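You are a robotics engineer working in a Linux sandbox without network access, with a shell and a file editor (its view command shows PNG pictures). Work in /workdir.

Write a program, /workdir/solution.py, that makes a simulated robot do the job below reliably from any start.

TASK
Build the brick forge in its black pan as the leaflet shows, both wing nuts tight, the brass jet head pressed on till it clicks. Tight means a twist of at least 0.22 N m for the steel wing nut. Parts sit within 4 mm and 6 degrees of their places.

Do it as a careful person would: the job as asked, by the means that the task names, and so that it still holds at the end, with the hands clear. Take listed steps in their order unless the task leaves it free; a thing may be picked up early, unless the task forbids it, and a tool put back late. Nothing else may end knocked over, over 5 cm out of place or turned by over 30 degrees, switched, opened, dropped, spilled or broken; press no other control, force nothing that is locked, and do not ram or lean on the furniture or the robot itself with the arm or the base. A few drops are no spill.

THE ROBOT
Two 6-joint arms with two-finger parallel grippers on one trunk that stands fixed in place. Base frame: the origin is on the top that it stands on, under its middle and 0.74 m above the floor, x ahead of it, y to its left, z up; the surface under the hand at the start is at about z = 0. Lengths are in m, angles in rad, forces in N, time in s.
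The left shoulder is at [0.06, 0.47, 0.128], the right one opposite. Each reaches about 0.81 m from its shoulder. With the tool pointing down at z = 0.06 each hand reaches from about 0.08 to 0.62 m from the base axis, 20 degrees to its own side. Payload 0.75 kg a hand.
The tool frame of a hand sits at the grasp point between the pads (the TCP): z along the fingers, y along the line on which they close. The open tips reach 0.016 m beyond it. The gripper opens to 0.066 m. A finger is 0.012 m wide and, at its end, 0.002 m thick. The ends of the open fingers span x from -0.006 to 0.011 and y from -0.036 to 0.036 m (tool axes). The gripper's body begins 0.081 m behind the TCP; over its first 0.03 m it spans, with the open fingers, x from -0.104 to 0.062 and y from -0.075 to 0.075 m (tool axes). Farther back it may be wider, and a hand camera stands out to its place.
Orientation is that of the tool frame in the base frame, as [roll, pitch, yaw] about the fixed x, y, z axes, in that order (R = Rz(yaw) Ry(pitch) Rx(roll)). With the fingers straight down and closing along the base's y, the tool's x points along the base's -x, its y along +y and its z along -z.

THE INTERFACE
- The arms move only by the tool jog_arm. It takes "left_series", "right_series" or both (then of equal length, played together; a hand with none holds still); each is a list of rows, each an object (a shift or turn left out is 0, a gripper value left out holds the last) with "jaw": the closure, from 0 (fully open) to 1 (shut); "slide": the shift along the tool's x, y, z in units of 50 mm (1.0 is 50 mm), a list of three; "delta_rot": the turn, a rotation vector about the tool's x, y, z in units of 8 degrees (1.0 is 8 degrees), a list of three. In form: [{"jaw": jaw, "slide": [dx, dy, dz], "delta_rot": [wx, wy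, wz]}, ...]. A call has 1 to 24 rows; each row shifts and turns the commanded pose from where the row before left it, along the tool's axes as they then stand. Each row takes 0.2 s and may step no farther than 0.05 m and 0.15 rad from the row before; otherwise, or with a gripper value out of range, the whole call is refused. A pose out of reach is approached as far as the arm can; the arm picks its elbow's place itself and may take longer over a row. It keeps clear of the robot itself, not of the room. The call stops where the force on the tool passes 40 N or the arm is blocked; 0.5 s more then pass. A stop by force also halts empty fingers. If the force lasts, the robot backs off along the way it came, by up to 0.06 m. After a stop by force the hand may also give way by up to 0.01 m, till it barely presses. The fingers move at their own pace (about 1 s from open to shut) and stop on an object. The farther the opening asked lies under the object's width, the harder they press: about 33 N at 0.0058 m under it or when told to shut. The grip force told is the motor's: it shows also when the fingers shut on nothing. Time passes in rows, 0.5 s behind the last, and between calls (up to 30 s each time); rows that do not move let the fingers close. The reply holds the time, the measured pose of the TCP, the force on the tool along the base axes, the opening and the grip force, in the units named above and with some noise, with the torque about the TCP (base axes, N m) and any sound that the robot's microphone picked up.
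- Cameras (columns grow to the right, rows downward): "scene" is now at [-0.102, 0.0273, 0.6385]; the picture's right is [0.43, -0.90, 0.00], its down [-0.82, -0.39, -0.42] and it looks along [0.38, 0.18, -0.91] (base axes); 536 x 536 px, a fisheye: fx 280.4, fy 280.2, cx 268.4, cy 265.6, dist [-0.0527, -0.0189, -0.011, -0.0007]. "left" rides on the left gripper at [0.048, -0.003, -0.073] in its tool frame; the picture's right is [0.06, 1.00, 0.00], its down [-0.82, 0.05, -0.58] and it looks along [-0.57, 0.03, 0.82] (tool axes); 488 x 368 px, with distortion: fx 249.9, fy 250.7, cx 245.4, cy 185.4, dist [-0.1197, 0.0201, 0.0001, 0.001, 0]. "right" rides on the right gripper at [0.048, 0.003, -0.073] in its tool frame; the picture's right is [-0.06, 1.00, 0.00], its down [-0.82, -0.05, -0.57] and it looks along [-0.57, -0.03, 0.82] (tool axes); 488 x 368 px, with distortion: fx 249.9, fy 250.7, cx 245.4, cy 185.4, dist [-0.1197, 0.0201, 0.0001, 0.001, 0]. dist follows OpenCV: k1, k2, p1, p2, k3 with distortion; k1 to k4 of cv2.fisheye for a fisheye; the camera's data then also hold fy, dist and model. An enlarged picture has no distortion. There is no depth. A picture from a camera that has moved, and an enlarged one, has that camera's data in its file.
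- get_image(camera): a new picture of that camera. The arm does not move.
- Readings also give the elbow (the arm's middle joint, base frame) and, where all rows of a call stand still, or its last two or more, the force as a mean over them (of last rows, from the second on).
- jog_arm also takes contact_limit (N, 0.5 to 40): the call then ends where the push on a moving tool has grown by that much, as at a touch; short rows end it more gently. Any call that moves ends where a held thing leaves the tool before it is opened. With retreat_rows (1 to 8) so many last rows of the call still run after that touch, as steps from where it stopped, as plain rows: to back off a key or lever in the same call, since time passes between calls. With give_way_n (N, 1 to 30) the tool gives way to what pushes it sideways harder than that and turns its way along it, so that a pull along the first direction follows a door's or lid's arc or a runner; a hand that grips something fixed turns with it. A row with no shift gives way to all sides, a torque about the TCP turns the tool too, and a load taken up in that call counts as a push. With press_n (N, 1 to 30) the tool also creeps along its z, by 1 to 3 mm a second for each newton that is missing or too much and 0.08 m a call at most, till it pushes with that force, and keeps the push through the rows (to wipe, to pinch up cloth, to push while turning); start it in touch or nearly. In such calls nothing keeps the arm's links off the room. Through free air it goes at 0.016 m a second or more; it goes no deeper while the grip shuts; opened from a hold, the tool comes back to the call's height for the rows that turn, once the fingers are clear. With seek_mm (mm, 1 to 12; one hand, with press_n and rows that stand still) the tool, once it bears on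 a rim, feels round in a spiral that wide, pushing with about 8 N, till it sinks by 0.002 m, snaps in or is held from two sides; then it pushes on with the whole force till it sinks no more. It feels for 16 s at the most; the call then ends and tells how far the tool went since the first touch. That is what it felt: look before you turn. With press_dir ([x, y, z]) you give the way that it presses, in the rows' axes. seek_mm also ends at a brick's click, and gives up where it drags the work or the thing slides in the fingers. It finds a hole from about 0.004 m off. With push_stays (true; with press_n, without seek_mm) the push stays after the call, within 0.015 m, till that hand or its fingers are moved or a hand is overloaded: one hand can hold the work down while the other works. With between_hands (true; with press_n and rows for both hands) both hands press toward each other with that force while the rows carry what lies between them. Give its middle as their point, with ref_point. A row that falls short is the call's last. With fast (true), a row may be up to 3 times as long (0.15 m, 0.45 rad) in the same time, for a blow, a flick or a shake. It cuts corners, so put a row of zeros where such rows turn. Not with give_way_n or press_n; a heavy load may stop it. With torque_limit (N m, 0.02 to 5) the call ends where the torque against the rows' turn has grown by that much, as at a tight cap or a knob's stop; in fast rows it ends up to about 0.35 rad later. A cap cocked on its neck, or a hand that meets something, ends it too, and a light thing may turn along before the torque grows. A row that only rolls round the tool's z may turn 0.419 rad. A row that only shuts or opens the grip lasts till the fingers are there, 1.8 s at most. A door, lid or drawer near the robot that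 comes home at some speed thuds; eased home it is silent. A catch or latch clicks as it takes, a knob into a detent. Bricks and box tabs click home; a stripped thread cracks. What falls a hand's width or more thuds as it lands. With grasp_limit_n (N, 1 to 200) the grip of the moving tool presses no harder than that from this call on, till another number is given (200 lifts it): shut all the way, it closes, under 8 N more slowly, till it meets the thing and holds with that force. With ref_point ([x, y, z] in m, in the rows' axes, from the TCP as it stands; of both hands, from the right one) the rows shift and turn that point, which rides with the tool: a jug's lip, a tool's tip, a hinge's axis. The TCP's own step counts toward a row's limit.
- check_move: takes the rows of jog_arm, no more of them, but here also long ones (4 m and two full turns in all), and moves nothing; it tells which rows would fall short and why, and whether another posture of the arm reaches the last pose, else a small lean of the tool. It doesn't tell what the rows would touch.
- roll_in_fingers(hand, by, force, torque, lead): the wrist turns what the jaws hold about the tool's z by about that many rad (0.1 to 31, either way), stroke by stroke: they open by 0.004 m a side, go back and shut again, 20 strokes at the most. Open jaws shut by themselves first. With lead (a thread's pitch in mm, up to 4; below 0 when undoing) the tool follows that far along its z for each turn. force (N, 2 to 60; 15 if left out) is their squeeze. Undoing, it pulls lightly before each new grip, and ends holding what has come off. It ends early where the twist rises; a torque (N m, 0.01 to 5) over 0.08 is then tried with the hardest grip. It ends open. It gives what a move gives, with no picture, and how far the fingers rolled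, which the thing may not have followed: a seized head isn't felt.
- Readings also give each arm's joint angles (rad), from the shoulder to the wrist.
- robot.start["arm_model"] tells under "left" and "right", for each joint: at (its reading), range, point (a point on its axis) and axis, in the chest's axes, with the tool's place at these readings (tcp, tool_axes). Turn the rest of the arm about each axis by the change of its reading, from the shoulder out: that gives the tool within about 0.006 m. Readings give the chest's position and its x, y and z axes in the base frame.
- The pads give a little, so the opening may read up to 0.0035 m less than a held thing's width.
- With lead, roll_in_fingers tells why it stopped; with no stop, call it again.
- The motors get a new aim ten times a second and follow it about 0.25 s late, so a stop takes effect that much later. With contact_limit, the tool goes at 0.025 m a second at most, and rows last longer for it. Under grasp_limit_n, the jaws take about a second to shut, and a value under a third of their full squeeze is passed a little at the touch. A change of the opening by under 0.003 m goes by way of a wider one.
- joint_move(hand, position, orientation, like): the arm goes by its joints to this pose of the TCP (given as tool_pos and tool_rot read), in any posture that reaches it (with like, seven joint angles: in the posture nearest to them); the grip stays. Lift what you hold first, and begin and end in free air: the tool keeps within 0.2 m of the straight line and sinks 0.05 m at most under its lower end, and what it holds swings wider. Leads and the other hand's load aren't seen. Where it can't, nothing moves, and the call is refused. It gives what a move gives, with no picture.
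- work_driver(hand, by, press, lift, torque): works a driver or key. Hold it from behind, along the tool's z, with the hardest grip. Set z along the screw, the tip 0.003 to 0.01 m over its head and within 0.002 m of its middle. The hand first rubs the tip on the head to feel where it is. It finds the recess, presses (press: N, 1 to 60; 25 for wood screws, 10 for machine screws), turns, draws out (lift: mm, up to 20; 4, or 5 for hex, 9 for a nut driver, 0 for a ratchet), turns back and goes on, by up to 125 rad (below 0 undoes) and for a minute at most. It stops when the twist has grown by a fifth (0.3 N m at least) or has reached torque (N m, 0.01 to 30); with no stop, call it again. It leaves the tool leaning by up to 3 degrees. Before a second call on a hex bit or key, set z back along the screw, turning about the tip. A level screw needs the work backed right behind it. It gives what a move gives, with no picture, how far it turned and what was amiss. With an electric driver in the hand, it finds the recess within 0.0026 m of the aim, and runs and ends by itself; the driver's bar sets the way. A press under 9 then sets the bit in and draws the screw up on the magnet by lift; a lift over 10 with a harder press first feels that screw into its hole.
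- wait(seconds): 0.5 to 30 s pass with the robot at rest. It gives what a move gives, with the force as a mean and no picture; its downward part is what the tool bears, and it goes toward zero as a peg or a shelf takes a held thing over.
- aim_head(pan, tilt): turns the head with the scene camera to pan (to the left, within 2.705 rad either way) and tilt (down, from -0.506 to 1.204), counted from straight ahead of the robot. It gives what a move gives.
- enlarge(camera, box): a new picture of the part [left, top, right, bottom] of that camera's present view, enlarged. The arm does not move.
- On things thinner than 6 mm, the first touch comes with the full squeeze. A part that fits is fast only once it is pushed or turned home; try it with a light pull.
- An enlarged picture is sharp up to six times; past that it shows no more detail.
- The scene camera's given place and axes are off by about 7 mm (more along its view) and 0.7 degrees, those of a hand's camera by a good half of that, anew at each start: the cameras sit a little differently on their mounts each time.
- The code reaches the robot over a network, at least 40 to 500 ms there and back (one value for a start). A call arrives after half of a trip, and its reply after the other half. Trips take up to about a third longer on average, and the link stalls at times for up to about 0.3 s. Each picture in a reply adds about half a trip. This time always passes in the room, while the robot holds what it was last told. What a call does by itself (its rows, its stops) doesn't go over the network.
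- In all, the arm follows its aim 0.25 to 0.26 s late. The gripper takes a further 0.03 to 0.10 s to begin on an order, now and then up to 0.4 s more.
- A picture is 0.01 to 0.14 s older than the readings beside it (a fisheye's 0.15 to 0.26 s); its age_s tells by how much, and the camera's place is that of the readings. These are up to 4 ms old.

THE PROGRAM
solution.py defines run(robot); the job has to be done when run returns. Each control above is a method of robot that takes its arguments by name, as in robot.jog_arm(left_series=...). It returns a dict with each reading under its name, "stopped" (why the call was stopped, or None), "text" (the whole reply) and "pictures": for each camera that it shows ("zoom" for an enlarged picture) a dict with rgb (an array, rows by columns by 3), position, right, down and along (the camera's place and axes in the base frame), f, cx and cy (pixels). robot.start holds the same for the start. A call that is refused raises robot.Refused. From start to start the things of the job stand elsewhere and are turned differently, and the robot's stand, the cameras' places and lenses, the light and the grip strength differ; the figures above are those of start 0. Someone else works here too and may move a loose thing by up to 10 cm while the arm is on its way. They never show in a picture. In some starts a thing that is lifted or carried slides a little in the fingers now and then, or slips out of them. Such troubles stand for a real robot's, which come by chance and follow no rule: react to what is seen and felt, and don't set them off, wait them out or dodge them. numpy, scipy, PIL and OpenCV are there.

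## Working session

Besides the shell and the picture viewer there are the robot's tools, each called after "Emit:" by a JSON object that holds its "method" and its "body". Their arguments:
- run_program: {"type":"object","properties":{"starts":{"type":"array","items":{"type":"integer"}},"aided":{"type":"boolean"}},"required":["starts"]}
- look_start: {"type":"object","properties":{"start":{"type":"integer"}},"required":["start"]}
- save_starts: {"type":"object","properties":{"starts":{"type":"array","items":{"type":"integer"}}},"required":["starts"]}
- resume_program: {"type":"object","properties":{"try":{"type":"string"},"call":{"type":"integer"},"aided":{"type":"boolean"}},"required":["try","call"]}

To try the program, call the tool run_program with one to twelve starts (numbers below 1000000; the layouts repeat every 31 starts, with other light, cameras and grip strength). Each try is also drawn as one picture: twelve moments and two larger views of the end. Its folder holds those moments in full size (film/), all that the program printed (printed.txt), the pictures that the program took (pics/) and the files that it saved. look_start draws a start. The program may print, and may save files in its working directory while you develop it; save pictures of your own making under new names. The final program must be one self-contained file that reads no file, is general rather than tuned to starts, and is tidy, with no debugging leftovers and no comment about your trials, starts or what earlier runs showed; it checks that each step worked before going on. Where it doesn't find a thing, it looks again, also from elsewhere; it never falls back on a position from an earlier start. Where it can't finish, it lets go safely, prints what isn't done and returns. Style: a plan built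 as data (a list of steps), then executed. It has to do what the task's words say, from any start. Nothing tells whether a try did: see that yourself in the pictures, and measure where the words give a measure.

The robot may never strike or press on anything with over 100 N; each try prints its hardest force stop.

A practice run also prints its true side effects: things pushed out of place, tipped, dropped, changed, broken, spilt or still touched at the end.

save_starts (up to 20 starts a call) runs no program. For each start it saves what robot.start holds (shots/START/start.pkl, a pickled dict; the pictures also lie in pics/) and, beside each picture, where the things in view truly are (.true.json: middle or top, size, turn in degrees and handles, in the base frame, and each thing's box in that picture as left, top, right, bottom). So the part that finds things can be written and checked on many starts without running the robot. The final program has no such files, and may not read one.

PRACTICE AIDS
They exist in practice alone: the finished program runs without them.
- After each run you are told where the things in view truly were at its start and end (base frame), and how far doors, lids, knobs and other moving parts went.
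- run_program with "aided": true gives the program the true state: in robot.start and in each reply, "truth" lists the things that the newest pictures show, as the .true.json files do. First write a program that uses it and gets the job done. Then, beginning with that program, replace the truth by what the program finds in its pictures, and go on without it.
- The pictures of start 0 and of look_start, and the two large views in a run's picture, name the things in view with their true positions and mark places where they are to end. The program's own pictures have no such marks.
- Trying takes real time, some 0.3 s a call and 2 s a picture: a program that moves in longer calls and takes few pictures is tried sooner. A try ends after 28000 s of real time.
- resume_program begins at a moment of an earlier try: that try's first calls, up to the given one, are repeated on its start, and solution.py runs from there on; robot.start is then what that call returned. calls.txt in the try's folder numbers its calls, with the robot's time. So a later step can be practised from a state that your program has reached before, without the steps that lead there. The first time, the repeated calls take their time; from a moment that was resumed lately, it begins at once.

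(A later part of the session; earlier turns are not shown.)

```bash
cd /workdir && wc -l src/*.py && cat src/p0*.py src/p1*.py
```

```text
  100 src/p0_head.py
  178 src/p1_shapes.py
  156 src/p2_see.py
  147 src/p3_arm.py
  171 src/p4_world.py
  130 src/p5_route.py
   86 src/p6_find.py
  553 src/p7_job.py
  286 src/p8_steps.py
 1807 total
"""Builds the brick forge in its pan, in the order of the leaflet.

One Kalman filter keeps the poses of all parts together with the errors of the
arms and cameras.  It is fed by fitting edge models of the parts to enlarged
pictures.  The job is the list PLAN; each step is checked before the next one.
Lengths are in m and angles in rad unless a name says otherwise.
"""
import itertools
from collections import namedtuple

import cv2
import numpy as np
from scipy.spatial import ConvexHull
from scipy.spatial.transform import Rotation

cv2.setNumThreads(1)
DEG = np.pi / 180
X, Y, Z = np.eye(3)


class Trouble(Exception):
    """An attempt did not work; it may be made again."""


# ---------------------------------------------------------------- rigid motions

def rot(vector):
    return Rotation.from_rotvec(np.asarray(vector, float)).as_matrix()


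def rotvec(R):
    return Rotation.from_matrix(R).as_rotvec()


def pose(R=np.eye(3), p=(0, 0, 0)):
    """Homogeneous transform; stacks of rotations or points give a stack."""
    R, p = np.asarray(R, float), np.asarray(p, float)
    T = np.zeros(np.broadcast_shapes(R.shape[:-2], p.shape[:-1]) + (4, 4))
    T[..., :3, :3], T[..., :3, 3], T[..., 3, 3] = R, p, 1
    return T


def shift(x=0.0, y=0.0, z=0.0):
    return pose(p=(x, y, z))


def turn(axis, angle):
    return pose(rot(np.multiply.outer(angle, axis)))


def planar(x, y, yaw, z=0.0):
    return pose(rot(yaw * Z), (x, y, z))


def inv(T):
    Rt = np.swapaxes(T[..., :3, :3], -1, -2)
    return pose(Rt, -(Rt @ T[..., :3, 3:])[..., 0])


def apply(T, points):
    return np.asarray(points) @ np.swapaxes(T[..., :3, :3], -1, -2) + (T[:3, 3] if T.ndim == 2 else T[:, None, :3, 3])


def twist(x):
    return pose(rot(x[3:]), x[:3])


def untwist(T):
    return np.r_[T[:3, 3], rotvec(T[:3, :3])]


def adjoint(T):
    """Carries a small motion (shift, turn) from the frame T to its parent frame."""
    R, A = T[:3, :3], np.zeros((6, 6))
    A[:3, :3] = A[3:, 3:] = R
    A[:3, 3:] = np.cross(T[:3, 3], R.T).T
    return A


def unit(v):
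    return v / (np.linalg.norm(v, axis=-1, keepdims=True) + 1e-12)


def wrap(angle, period=2 * np.pi):
    return (angle + period / 2) % period - period / 2


def heading(T):
    return np.arctan2(T[1, 0], T[0, 0])


def tilt(T):
    return np.arccos(np.clip(T[2, 2], -1, 1))


def spread(shift_mm, turn_deg):
    """Covariance of a small motion from standard deviations (one for all axes, or three)."""
    return np.diag(np.r_[np.ones(3) * shift_mm * 1e-3, np.ones(3) * turn_deg * DEG] ** 2)


# ---------------------------------------------------------------- shapes

COLOURS = dict(wood=(190, 135, 80), orange=(228, 140, 62), white=(215, 200, 172), black=(62, 54, 50),
               steel=(160, 158, 160), brass=(190, 135, 25), iron=(74, 60, 52), hole=(30, 24, 20),
               plank=(165, 120, 80), finger=(32, 28, 25), paper=(170, 165, 160), room=(110, 100, 88))


def features(rgb):
    """Brightness and two colour ratios on a log scale, so that steps do not depend on exposure."""
    log = np.log(np.asarray(rgb, np.float32) + 12)
    r, g, b = log[..., 0], log[..., 1], log[..., 2]
    return np.stack([(r + g + b) / 3, 1.5 * (r - b), 2.0 * (r - g)], -1)


class Solid:
    """A convex piece.  Without a colour it only hides things; weight is the trust in its edges."""

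    def __init__(self, points, colour=None, weight=1.0, rounding=0.0, radius=None):
        points = np.asarray(points, float)
        hull = ConvexHull(points)
        faces = hull.equations
        self.paint, self.colour = colour, features(COLOURS[colour]) if colour else np.full(3, np.nan)
        self.weight, self.rounding, self.radius = weight if colour else 0.0, rounding, radius
        self.matt = colour != 'brass'       # highlights hide the creases of a shiny piece
        self.planes = faces[np.unique(np.round(faces, 5) + 0.0, axis=0, return_index=True)[1]]
        self.triangles = points[hull.simplices]
        i, k = np.nonzero(hull.neighbors > np.arange(len(faces))[:, None])
        n1, n2 = faces[i, :3], faces[hull.neighbors[i, k], :3]
        edges = np.stack([self.triangles[i, (k + 1) % 3], self.triangles[i, (k + 2) % 3], n1, n2])
        self.edges = edges[:, (n1 * n2).sum(1) < 0.9999]
        self.middle, self.half = (points.max(0) + points.min(0)) / 2, np.ptp(points, axis=0) / 2
        self.reach = np.linalg.norm(points - self.middle, axis=1).max()

    def hit(self, origin, rays):
        """Indices of the rays that meet the solid, their lengths and the normals met."""
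        c = self.middle - origin
        k = np.flatnonzero(c @ c - (rays @ c) ** 2 < self.reach ** 2)
        slope = rays[k] @ self.planes[:, :3].T
        t = -(self.planes[:, :3] @ origin + self.planes[:, 3]) / np.where(slope == 0, 1e-12, slope)
        entries = np.where(slope < 0, t, -np.inf)
        near = entries.max(1)
        ok = (near > 0) & (near < np.where(slope >= 0, t, np.inf).min(1))
        return k[ok], near[ok], self.planes[entries[ok].argmax(1), :3]

    def gap(self, points):
        """Distance of points (one a column) from the solid, never overstated; below zero inside it."""
        d = np.abs(points - self.middle[:, None])
        d = np.array([np.hypot(d[0], d[1]) - self.radius, d[2] - self.half[2]]) if self.radius else d - self.half[:, None]
        outline = np.linalg.norm(np.maximum(d, 0), axis=0) + np.minimum(d.max(0), 0)
        return outline if self.radius else np.maximum(outline, (self.planes[:, :3] @ points + self.planes[:, 3:]).max(0))

    def skin(self, step):
        points = []
        for a, b, c in self.triangles:
            n = int(np.linalg.norm([a - b, b - c, c - a], axis=1).max() / step * 1.5) + 1
            u, v = np.nonzero(np.add.outer(np.arange(n + 1), np.arange(n + 1)) <= n)
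            points.append(a + np.outer(u / n, b - a) + np.outer(v / n, c - a))
        points = np.vstack([self.edges[0], self.edges[1]] + points)
        return points[np.unique(np.round(points / step), axis=0, return_index=True)[1]]


def box(xs, ys, zs, *look, **options):
    return Solid(list(itertools.product(xs, ys, zs)), *look, **options)


def lathe(profile, colour=None, weight=1.0, at=(0, 0), sides=24, phase=0.0):
    angles = phase + np.arange(sides) * 2 * np.pi / sides
    points = [(at[0] + r * np.cos(a), at[1] + r * np.sin(a), z) for r, z in profile for a in angles]
    return Solid(points, colour, weight, radius=max(r for r, _ in profile))


def cylinder(r, z0, z1, *look, **options):
    return lathe([(r, z0), (r, z1)], *look, **options)


def slices(*levels):
    return [(x, y, z) for z, xs, ys in levels for x in xs for y in ys]


def brick(sx, sy, sz, colour):
    levels = ((0.0015, 0), (0.0003, 0.004), (0.0003, sz))
    corners = [(a * (sx / 2 - inset), b * (sy / 2 - inset), z) for inset, z in levels for a in (-1, 1) for b in (-1, 1)]
    return [Solid(corners, colour, rounding=0.0017)]


FLOOR_Z = 0.028     # top of the pan's plate
ROOF_Z = 0.113      # top of the walls
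STRAP_Z = 0.0255    # top of the roof's strap over the roof's underside
COLLAR_Z = 0.061
ROD_Y, ROD_Z = 0.089, 0.1515
PITCH = 0.00125
FLANGE_Z, TUBE_Z = 0.052, 0.115
HUB_R, HUB_Z = 0.0093, 0.0132


def pan_shape():
    """The pan; its origin is on the table between the rods and its x points to the back."""
    def rim(xs, ys, top):
        return box(xs, ys, (FLOOR_Z, top), 'black', 0.3)

    solids = [box((-0.1346, 0.097), (-0.104, 0.104), (FLOOR_Z - 0.003, FLOOR_Z), 'black'),
              rim((0.093, 0.096), (-0.0674, 0.0674), 0.0432), rim((-0.0955, -0.0925), (-0.0674, 0.0674), 0.0355),
              rim((-0.132, -0.129), (-0.0395, 0.0395), 0.038)]
    for s in (-1, 1):
        solids += [lathe([(0.004, FLOOR_Z), (0.004, ROD_Z - 0.001), (0.003, ROD_Z)], 'steel', at=(0, s * ROD_Y), sides=16),
                   cylinder(0.0068, FLOOR_Z, FLOOR_Z + 0.006, 'steel', 0.4, at=(0, s * ROD_Y), sides=6, phase=np.pi / 2),
                   rim((-0.0955, 0.096), (s * 0.0644, s * 0.0674), 0.0432),
                   rim((-0.0925, 0.0588), (s * 0.0275, s * 0.0305), 0.0315),
                   rim((-0.132, -0.0955), (s * 0.0365, s * 0.0395), 0.038)]
        for x in (-0.1113, 0.0737):
            solids += [box((x - 0.0123, x + 0.0123), (s * 0.08, s * 0.1282), (0, 0.0028), 'black'),
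                       cylinder(0.0068, 0.0028, 0.0088, 'steel', 0.4, at=(x, s * 0.1163), sides=6)]
    return solids


def nut_shape():
    wing = [(0.008, 0.0035), (0.0213, 0.0085), (0.0236, 0.0225), (0.0215, 0.025), (0.0145, 0.025), (0.008, HUB_Z)]
    return [cylinder(HUB_R, 0, HUB_Z, 'steel'), cylinder(0.0053, HUB_Z, HUB_Z + 1e-4, 'hole')] + [
        Solid([(s * x, y, z) for x, z in wing for y in (-0.00225, 0.00225)], 'steel') for s in (-1, 1)]


SHAPES = dict(
    pan=pan_shape(),
    tile=brick(0.15, 0.052, 0.025, 'orange'),
    back=brick(0.126, 0.032, 0.085, 'white'),
    wall=brick(0.15, 0.032, 0.085, 'white'),
    door=brick(0.07, 0.032, 0.055, 'orange'),
    roof=[box((-0.0915, 0.0915), (-0.0627, 0.0627), (0, 0.025), 'white', rounding=0.0005),
          box((-0.0163, 0.0163), (-0.1035, 0.1035), (0.0225, STRAP_Z), 'iron'),
          cylinder(0.0142, STRAP_Z, COLLAR_Z, 'iron')],
    nut=nut_shape(),
    tube=[lathe([(0.0095, 0), (0.0104, 0.002), (0.0104, TUBE_Z - 0.0032), (0.009, TUBE_Z)], 'iron'),
          cylinder(0.0145, FLANGE_Z, 0.0585, 'iron')],
    jet=[lathe([(0.0144, 0), (0.015, 0.0006), (0.0148, 0.033), (0.013, 0.0368), (0.0048, 0.0388)], 'brass'),
         lathe([(0.0048, 0.038), (0.0048, 0.0435), (0.0034, 0.0448)], 'brass'), cylinder(0.0034, 0.044, 0.054, 'brass')],
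    leaflet=[Solid(slices((0, (-0.095, -0.093), (-0.21, 0.21)), (0.265, (0.056, 0.058), (-0.21, 0.21))), 'paper'),
             box((-0.093, 0.0965), (-0.21, 0.21), (0, 0.002), 'paper')])

SHOULDERS = dict(left=np.array([0.06, 0.47, 0.128]), right=np.array([0.06, -0.47, 0.128]))
OTHER = dict(left='right', right='left')
# The bench, its holder for the tube and the wall behind it, in the frame of the pan, which is bolted to the bench.
TABLE = [box((-0.46, 0.34), (-0.6, 0.6), (-0.03, 0), 'wood', 0)]
HOLDER = [box((-0.176, -0.129), (-0.441, -0.271), (0, 0.006), 'plank'), box((-0.176, -0.129), (-0.441, -0.392), (0.006, 0.04), 'iron')]
SHED = [box((0.36, 0.4), (-0.7, 0.7), (0, 1))]
TRUNK = [cylinder(0.06, 0, 0.03, sides=8), Solid(slices((0, (-0.03, 0.035), (-0.03, 0.03)), (0.4, (-0.14, -0.08), (-0.03, 0.03))))]
TRUNK += [cylinder(r, 0, top, at=p[:2], sides=8) for p in SHOULDERS.values() for r, top in ((0.115, 0.025), (0.075, 0.16))]
TRUNK += [box((x - 0.21, x), (y - 0.06, y + 0.06), (0, 0.085)) for x, y, _ in SHOULDERS.values()]


def finger_shape(s):
    """One finger in the tool's axes, with its pad at y = 0."""
    tip = (0.016, (-0.003, 0.009), (0, s * 0.001))
    middle = (-0.032, (-0.025, 0.020), (s * 0.004, s * 0.025))
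    root = (-0.055, (-0.032, 0.028), (s * 0.008, s * 0.028))
    carriage = (-0.075, (-0.03, 0.026), (s * 0.008, s * 0.04))
    return [Solid(slices(tip, middle), 'finger'), Solid(slices(middle, root)), Solid(slices(root, carriage))]


FINGERS = {s: finger_shape(s) for s in (-1, 1)}
PALM = [box((-0.026, 0.018), (-0.076, 0.076), (-0.102, -0.071)), box((-0.042, 0.022), (-0.032, 0.032), (-0.22, -0.1)),
        box((-0.12, -0.035), (-0.03, 0.03), (-0.15, -0.095))]
LENS = [box((0.018, 0.061), (-0.014, 0.014), (-0.09, -0.066))]
LINK = [box((-0.035, 0.035), (-0.045, 0.045), (-0.02, 0.32))]


def skin(solids, step):
    return np.vstack([solid.skin(step) for solid in solids])


FINGER_SKINS = {s: skin(FINGERS[s], 0.007) for s in FINGERS}
PALM_SKIN = skin(PALM + LENS, 0.016)
SKINS = {kind: skin(solids, 0.01) for kind, solids in SHAPES.items() if kind not in ('pan', 'leaflet')}


def finger_points(opening):
    return np.vstack([points + s * opening / 2 * Y for s, points in FINGER_SKINS.items()])
```

```bash
cd /workdir && cat src/p2*.py src/p3*.py
```

```text
# ---------------------------------------------------------------- fitting shapes to pictures

Edges = namedtuple('Edges', 'points pixels normals steps weights')
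Fit = namedtuple('Fit', 'motion information pull share count')
SHADOW = 0.13       # this near a hand's camera, the hand's shadow makes a top face no brighter than the others


class View:
    """An enlarged (pinhole) picture.  T is the camera's pose as now believed."""

    def __init__(self, camera, picture):
        self.camera, self.rgb = camera, np.asarray(picture['rgb'])
        self.f, self.centre = picture['f'], np.array([picture['cx'], picture['cy']])
        axes = np.array([picture['right'], picture['down'], picture['along']]).T
        self.T = self.told = pose(Rotation.from_matrix(axes).as_matrix(), picture['position'])
        self.size = np.array(self.rgb.shape[1::-1])

    def project(self, points):
        Q = apply(inv(self.T), points)
        return Q[..., :2] / np.maximum(Q[..., 2:], 1e-3) * self.f + self.centre

    def inside(self, pixels, margin=6):
        return ((pixels > margin) & (pixels < self.size - 1 - margin)).all(-1)

    def rays(self, pixels):
        return unit(np.c_[(pixels - self.centre) / self.f, np.ones(len(pixels))] @ self.T[:3, :3].T)

    def cast(self, pixels, scene):
        """Depth, solid (its id) and expected colour features at these pixels."""
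        rays, eye = self.rays(pixels), self.T[:3, 3]
        depth, owner = np.full(len(rays), np.inf), np.zeros(len(rays), np.int64)
        colour = np.tile(features(COLOURS['room']), (len(rays), 1))
        for T, solids in scene:
            origin, local = (eye - T[:3, 3]) @ T[:3, :3], rays @ T[:3, :3]
            for solid in solids:
                k, t, normals = solid.hit(origin, local)
                nearer = t < depth[k]
                k = k[nearer]
                depth[k], owner[k] = t[nearer], id(solid)
                light = np.where(depth[k] > SHADOW, np.maximum(normals[nearer] @ T[2, :3], 0), 0.9)
                colour[k] = solid.colour + np.outer(light - 1, (0.45, 0, 0))
        return depth, owner, colour

    def edges(self, T, solids, scene, count=220):
        """Points on the visible edges of a shape at T, with the colour step expected across each."""
        eye, rows = apply(inv(T), self.T[:3, 3]), []
        for solid in (solid for solid in solids if solid.weight):
            a, b, n1, n2 = solid.edges
            front1, front2, bend = ((eye - a) * n1).sum(1) > 0, ((eye - a) * n2).sum(1) > 0, (n1 * n2).sum(1)
            outward = unit(np.cross(b - a, eye - a))
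            outward *= np.sign(((n1 + n2) * outward).sum(1))[:, None]
            corner = (n1 + n2) / (1 + bend[:, None])
            inset = solid.rounding * (np.where((front1 ^ front2)[:, None], outward, unit(corner)) - corner)
            shown = (front1 ^ front2) | (front1 & front2 & (bend < 0.8) & solid.matt)
            rows.append((a[shown], b[shown], inset[shown], np.full(shown.sum(), solid.weight), np.full(shown.sum(), id(solid))))
        a, b, inset, weights, owners = map(np.concatenate, zip(*rows))
        lengths = np.linalg.norm(self.project(apply(T, a)) - self.project(apply(T, b)), axis=1).clip(1e-6, 900)
        ends = np.cumsum(lengths)
        marks = np.arange(1.0, ends[-1], np.clip(ends[-1] / count, 2.5, 9))
        k = np.searchsorted(ends, marks)
        points = b[k] + ((ends[k] - marks) / lengths[k])[:, None] * (a - b)[k]
        world = apply(T, points)
        pixels = self.project(world)
        keep = self.inside(pixels) & ((world - self.T[:3, 3]) @ self.T[:3, 2] > 0.02)
        k, points, world, pixels = k[keep], points[keep], world[keep], pixels[keep]
        normals = unit(self.project(apply(T, points + 1e-4 * unit(b - a)[k])) - pixels)[:, ::-1] * (1, -1)
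        probes = np.vstack([pixels, pixels - 2 * normals, pixels + 2 * normals])
        depth, owner, colour = (np.split(found, 3) for found in self.cast(probes, [(T, solids)] + scene))
        steps = colour[2] - colour[1]
        keep = ((depth[0] > np.linalg.norm(world - self.T[:3, 3], axis=1) - 5e-4) & np.isfinite(steps[:, 0])
                & ((owner[1] == owners[k]) | (owner[2] == owners[k])))
        weights = weights[k] * np.where(world[:, 2] < 0.001, 0.3, 1)
        points = (points + inset[k])[keep]
        return Edges(points, self.project(apply(T, points)), normals[keep], steps[keep], weights[keep])

    def jacobian(self, T, points, directions):
        """Pixels that points move along directions for a small motion of their body, in its own axes."""
        C = inv(self.T) @ T
        Q = apply(C, points)
        g = (np.c_[directions, -(directions * Q[:, :2]).sum(1) / Q[:, 2]] * (self.f / Q[:, 2:])) @ C[:3, :3]
        return np.c_[g, np.cross(points, g)]

    def match(self, edges, reach):
        """Offset along its normal and quality (0 to 1) of the picture's edge nearest to each model edge."""
        offsets = np.arange(-reach - 2, reach + 2.01, 0.5)
        line = edges.pixels[:, None] + offsets[:, None] * edges.normals[:, None]
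        along = (edges.normals[:, ::-1] * (-1, 1))[:, None]
        image = self.rgb.astype(np.float32)
        profile = np.mean([cv2.remap(image, (line + k * along).astype(np.float32), None, cv2.INTER_LINEAR,
                                     borderMode=cv2.BORDER_REPLICATE) for k in (-1.5, 0, 1.5)], 0)
        F, offsets, rows = features(profile), offsets[4:-4], np.arange(len(line))
        jumps = F[:, 8:] - F[:, :-8]
        signed = np.linalg.norm(edges.steps, axis=1) > 0.1
        score = np.where(signed[:, None], np.einsum('nkc,nc->nk', jumps, unit(edges.steps)), np.linalg.norm(jumps, axis=2))
        best = np.argmax(score * np.exp(-(offsets / reach) ** 2), 1)
        light = (profile / 255) ** 2
        slope = np.einsum('nkc,nc->nk', light[:, 6:-2] - light[:, 2:-6], unit(light[rows, best + 8] - light[rows, best]))
        near = np.abs(np.arange(len(offsets)) - best[:, None]) <= 4
        peak = np.argmax(np.where(near, slope, -np.inf), 1).clip(1, len(offsets) - 2)
        y0, y1, y2 = (slope[rows, peak + k] for k in (-1, 0, 1))
        sharp = (y1 >= y0) & (y1 >= y2)
        fine = np.where(sharp, 0.25 * (y0 - y2) / np.minimum(y0 - 2 * y1 + y2, -1e-9), 0)
        return offsets[peak] + fine, sharp * np.clip((score[rows, best] - 0.04) / 0.2, 0, 1) * np.where(signed, 1, 0.3)

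    def search(self, T, edges, prior):
        """The motion within the prior that lays the edges best on the picture, by a shrinking random search."""
        use = np.linalg.norm(edges.steps, axis=1) > 0.25
        points, pixels, normals, steps, weights = (field[use] for field in edges)
        if len(points) < 12:
            return np.zeros(6)
        root = np.linalg.cholesky(prior + 1e-14 * np.eye(6))
        J = np.stack([self.jacobian(T, points, np.tile(d, (len(points), 1))) @ root for d in np.eye(2)])
        blur = np.clip(np.sqrt(np.percentile((J ** 2).sum((0, 2)), 80)) / 4, 1.5, 8)
        expected = (steps / np.maximum((steps ** 2).sum(1, keepdims=True), 0.1)).astype(np.float32)
        random, mean, scale, F = np.random.default_rng(0), np.zeros(6), np.eye(6), features(self.rgb)
        for trials in (1200, 800, 400, 400, 300, 300, 200, 200):
            smooth = cv2.GaussianBlur(F, (0, 0), blur) * np.float32(0.31 * np.hypot(blur, 1))
            z = np.vstack([mean, mean + random.standard_normal((trials, 6)) @ scale.T])
            where = (pixels + np.einsum('dnk,tk->tnd', J, z)).astype(np.float32)
            seen = sum(normals[:, d] * np.einsum('tnc,nc->tn', cv2.remap(cv2.Sobel(smooth, -1, 1 - d, d), where, None,
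                                                                         cv2.INTER_LINEAR), expected) for d in (0, 1))
            score = np.clip(seen, -0.2, 1) @ weights / weights.sum() - 0.004 * (z ** 2).sum(1)
            elite = z[np.argsort(-score)[:24]]
            mean = elite[:8].mean(0)
            scale = np.linalg.cholesky((elite - mean).T @ (elite - mean) / 20 + 0.1 * scale @ scale.T + 1e-6 * np.eye(6))
            blur = max(1.5, 0.75 * blur)
        return root @ mean

    def fit(self, T, solids, scene, prior):
        """Fits a shape expected at T, give or take the prior.  None where too little of it shows."""
        edges = self.edges(T, solids, scene)
        if len(edges.points) < 14:
            return None
        J = self.jacobian(T, edges.points, edges.normals)
        doubt = np.sqrt(np.percentile(((J @ prior) * J).sum(1), 80))
        motion = self.search(T, edges, prior) if doubt > 2.5 else np.zeros(6)
        for reach, again in ((6, doubt > 2.5), (4, False), (3, True), (2.5, False)):
            here = T @ twist(motion)
            if again:
                edges = self.edges(here, solids, scene)
                if len(edges.points) < 14:
                    return None
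            edges = edges._replace(pixels=self.project(apply(here, edges.points)))
            offsets, quality = self.match(edges, reach)
            J = self.jacobian(here, edges.points, edges.normals)
            residual, target = offsets, offsets + J @ motion
            for _ in range(3):
                w = edges.weights * quality / (1 + (3.5 * residual / reach) ** 2) / 1.2 ** 2
                information, pull = J.T @ (w[:, None] * J), J.T @ (w * target)
                motion = prior @ np.linalg.solve(np.eye(6) + information @ prior, pull)
                residual = target - J @ motion
        telling = edges.weights * np.clip(np.linalg.norm(edges.steps, axis=1) / 0.6, 0.05, 1)
        share = telling @ (quality / (1 + (residual / 1.5) ** 4)) / telling.sum()
        return Fit(motion, information, pull, share, telling.sum())


# ---------------------------------------------------------------- arms

UPPER_ARM, FOREARM, HAND = np.array([0.06, 0, 0.3]), 0.3, 0.2
LIMITS = np.array([[-3.0, -1.7, 0.45, -2.9, 0.25, -2.98], [3.0, 1.15, 3.0, 2.9, 2.14, 2.98]])
JOINT_AXES = np.array([Z, Y, Y, Z, Y, Z])
LINKS = np.array([0 * Z, UPPER_ARM, 0 * Z, FOREARM * Z, 0 * Z, HAND * Z])
OPEN = 0.066


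def forward(side, q):
    """Frames of the six joints and of the tool for joint angles q (one set or a stack)."""
    frames, T = [], pose(p=SHOULDERS[side])
    for axis, link, angle in zip(JOINT_AXES, LINKS, np.moveaxis(q, -1, 0)):
        frames.append(T @ turn(axis, angle))
        T = frames[-1] @ pose(p=link)
    return frames + [T]


def backward(side, T):
    """Joint angles for tool poses; out of reach, the elbow comes out straight and so beyond LIMITS."""
    wrist = T[..., :3, 3] - HAND * T[..., :3, 2] - SHOULDERS[side]
    waist = np.arctan2(wrist[..., 1], wrist[..., 0])
    d, upper = np.linalg.norm(wrist, axis=-1), np.linalg.norm(UPPER_ARM)
    slope = np.arccos(wrist[..., 2] / d)
    shoulder = slope - np.arccos(np.clip((upper ** 2 + d ** 2 - FOREARM ** 2) / (2 * upper * d), -1, 1))
    forearm = slope + np.arccos(np.clip((FOREARM ** 2 + d ** 2 - upper ** 2) / (2 * FOREARM * d), -1, 1))
    shoulder = shoulder - np.arctan2(UPPER_ARM[0], UPPER_ARM[2])
    R = (inv(turn(Z, waist) @ turn(Y, forearm)) @ T)[..., :3, :3]
    return np.stack([waist, shoulder, forearm - shoulder, np.arctan2(R[..., 1, 2], R[..., 0, 2]),
                     np.arccos(np.clip(R[..., 2, 2], -1, 1)), np.arctan2(R[..., 2, 1], -R[..., 2, 0])], -1)


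def screws(frames, about):
    """Shift of the point about, and turn, for a unit turn of each joint (one column each)."""
    axes = np.array([frame[:3, :3] @ axis for frame, axis in zip(frames, JOINT_AXES)])
    return np.vstack([np.cross(axes, about - np.array(frames)[:6, :3, 3]).T, axes.T])


def gravity(side, q, load):
    """Torque of the weight about each joint (N m)."""
    f = forward(side, q)
    p = [frame[..., :3, 3] for frame in f]
    masses = ((1, 0.8, 0.35 * p[1] + 0.65 * p[2]), (2, 0.75, (p[2] + p[4]) / 2), (4, 0.75, 0.55 * p[4] + 0.45 * p[6]), (5, load, p[6]))
    return np.stack([sum((np.cross(at - p[j], -9.81 * mass * Z) * (f[j][..., :3, :3] @ JOINT_AXES[j])).sum(-1)
                         for link, mass, at in masses if link >= j) for j in range(6)], -1)


class Arm:
    """Moves one arm by its joints, making up for their sag and for the dead band of their friction."""

    SAG = np.array([0, -0.16, -0.15, -0.65, -0.45, 0]) * DEG        # per N m
    BAND = np.array([0.14, 0.12, 0.12, 0.08, 0.2, 0.13]) * DEG
    BAND_PER_LOAD = np.array([0, 0.09, 0.065, 0, 0, 0]) * DEG       # per N m
    GRAIN = np.array([4, 4, 6, 12, 10, 18]) * 1e-4                  # smaller errors are lost in the readings
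    TRUST = np.array([8, 8, 8, 0.7, 0.7, 0.7])                      # in the tool's readings against the joints'
    SENSE = dict(left=np.array([-1, 1, 1, -1, 1, -1]), right=np.ones(6))

    def __init__(self, robot, side):
        self.robot, self.side, self.load, self.clicked = robot, side, 0.0, False
        self.read(robot.start)
        self.command, self.way, self.bias, self.synced = self.q.copy(), np.zeros(6), np.zeros(6), False

    def read(self, reply):
        def get(name):
            return np.array(reply[f'{self.side}_{name}'])

        q = get('joint angles')[[0, 1, 3, 4, 5, 6]] * self.SENSE[self.side]
        frames, told = forward(self.side, q), Rotation.from_euler('xyz', get('tool_rot')).as_matrix()
        miss = np.r_[get('tool_pos') - frames[-1][:3, 3], rotvec(told @ frames[-1][:3, :3].T)]
        J = screws(frames, get('tool_pos')) * self.TRUST[:, None]
        self.q = q + np.linalg.solve(J.T @ J + np.eye(6), J.T @ (self.TRUST * miss))
        self.opening, self.force, self.torque = float(get('opening')), get('contact_force'), get('torque')
        self.reply, self.clicked = reply, self.clicked or any(word in str(reply.get('heard')) for word in ('snap', 'click'))

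    def rest(self, seconds=0.5):
        self.read(self.robot.wait(seconds=seconds))

    def lag(self, q, way):
        """How far the command has to lie beyond q for joints that move the given way."""
        torque = gravity(self.side, q, self.load)
        return self.SAG * torque + way * (self.BAND + self.BAND_PER_LOAD * np.abs(torque))

    def rows_to(self, commands):
        """The rows, 0.2 s each, that take the command through these joint angles."""
        rows = []
        for command in commands:
            ends = forward(self.side, np.array([self.command, command]))[-1]
            step = untwist(inv(ends[0]) @ ends[1])
            pieces = int(max(np.linalg.norm(step[:3]) / 0.044, np.linalg.norm(step[3:]) / 0.135)) + 1
            Ts = forward(self.side, np.linspace(self.command, command, pieces + 1))[-1]
            rows += [dict(slide=(step[:3] / 0.05).tolist(), delta_rot=(step[3:] / (8 * DEG)).tolist())
                     for step in map(untwist, inv(Ts[:-1]) @ Ts[1:])]
            self.command = command
        return rows

    def rows_to_hold(self):
        """Rows that take the command back to the middle of the dead band, so that shaking does not move the joints on."""
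        surplus, self.way = self.lag(self.q, self.way) - self.lag(self.q, 0), np.zeros(6)
        return self.rows_to([self.command - surplus]) if surplus.any() else []

    def jog(self, rows, **options):
        """Plays rows; returns why they stopped early, or None.  After a stop, the robot's command can only be guessed."""
        for first in range(0, len(rows), 24):
            try:
                self.read(self.robot.jog_arm(**{f'{self.side}_series': rows[first:first + 24]}, **options))
                stopped = self.reply['stopped'] or ('short of reach' if 'out of reach' in self.reply['text'] else None)
            except self.robot.Refused as refusal:
                stopped = f'refused ({refusal})'
            if stopped:
                self.command, self.way, self.bias, self.synced = self.q + self.lag(self.q, 0), np.zeros(6), np.zeros(6), False
                return stopped
        return None

    def sync(self):
        """Makes the guessed command the robot's own.  The hand has to be in free air."""
        if not self.synced:
            self.command, self.bias, self.synced = self.q + self.lag(self.q, self.way), np.zeros(6), True
            T = forward(self.side, self.command)[-1]
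            self.read(self.robot.joint_move(hand=self.side, position=T[:3, 3].tolist(),
                                            orientation=Rotation.from_matrix(T[:3, :3]).as_euler('xyz').tolist(),
                                            like=list(self.reply[f'{self.side}_joint angles'])))

    def roll(self, angle, step=0.4, **options):
        """Turns the last joint alone; above zero it tightens."""
        rows, count = self.rows_to_hold(), int(abs(angle) / step) + 1
        self.command = self.command + np.r_[np.zeros(5), angle]
        return self.jog(rows + [dict(delta_rot=[0, 0, float(angle / count / (8 * DEG))])] * count, **options)

    def follow(self, qs, free=True, **options):
        """Leads the joints through qs.  In free air, what they then fall short by corrects the next move."""
        start, aim, aims, ways = self.q, self.q, [], []
        for q in qs:
            moves = np.abs(q - aim) > self.GRAIN
            self.way, aim = np.where(moves, np.sign(q - aim), self.way), np.where(moves, q, aim)
            aims.append(aim)
            ways.append(self.way)
        lags = self.lag(np.array(aims), np.array(ways))
        biases = self.bias * np.exp(-np.abs(aims - start)[:, :5].max(1, keepdims=True) / 0.5)
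        stopped = self.jog(self.rows_to(aims + lags + biases), **options)
        if free and not stopped:
            self.bias = biases[-1] + (0.8 if np.abs(aim - start).max() > 0.15 else 0.55) * (aim - self.q)
        return stopped

    def grip(self, opening, **options):
        self.jog(self.rows_to_hold() + [dict(jaw=float(np.clip(1 - opening / OPEN, 0, 1)))], **options)
```

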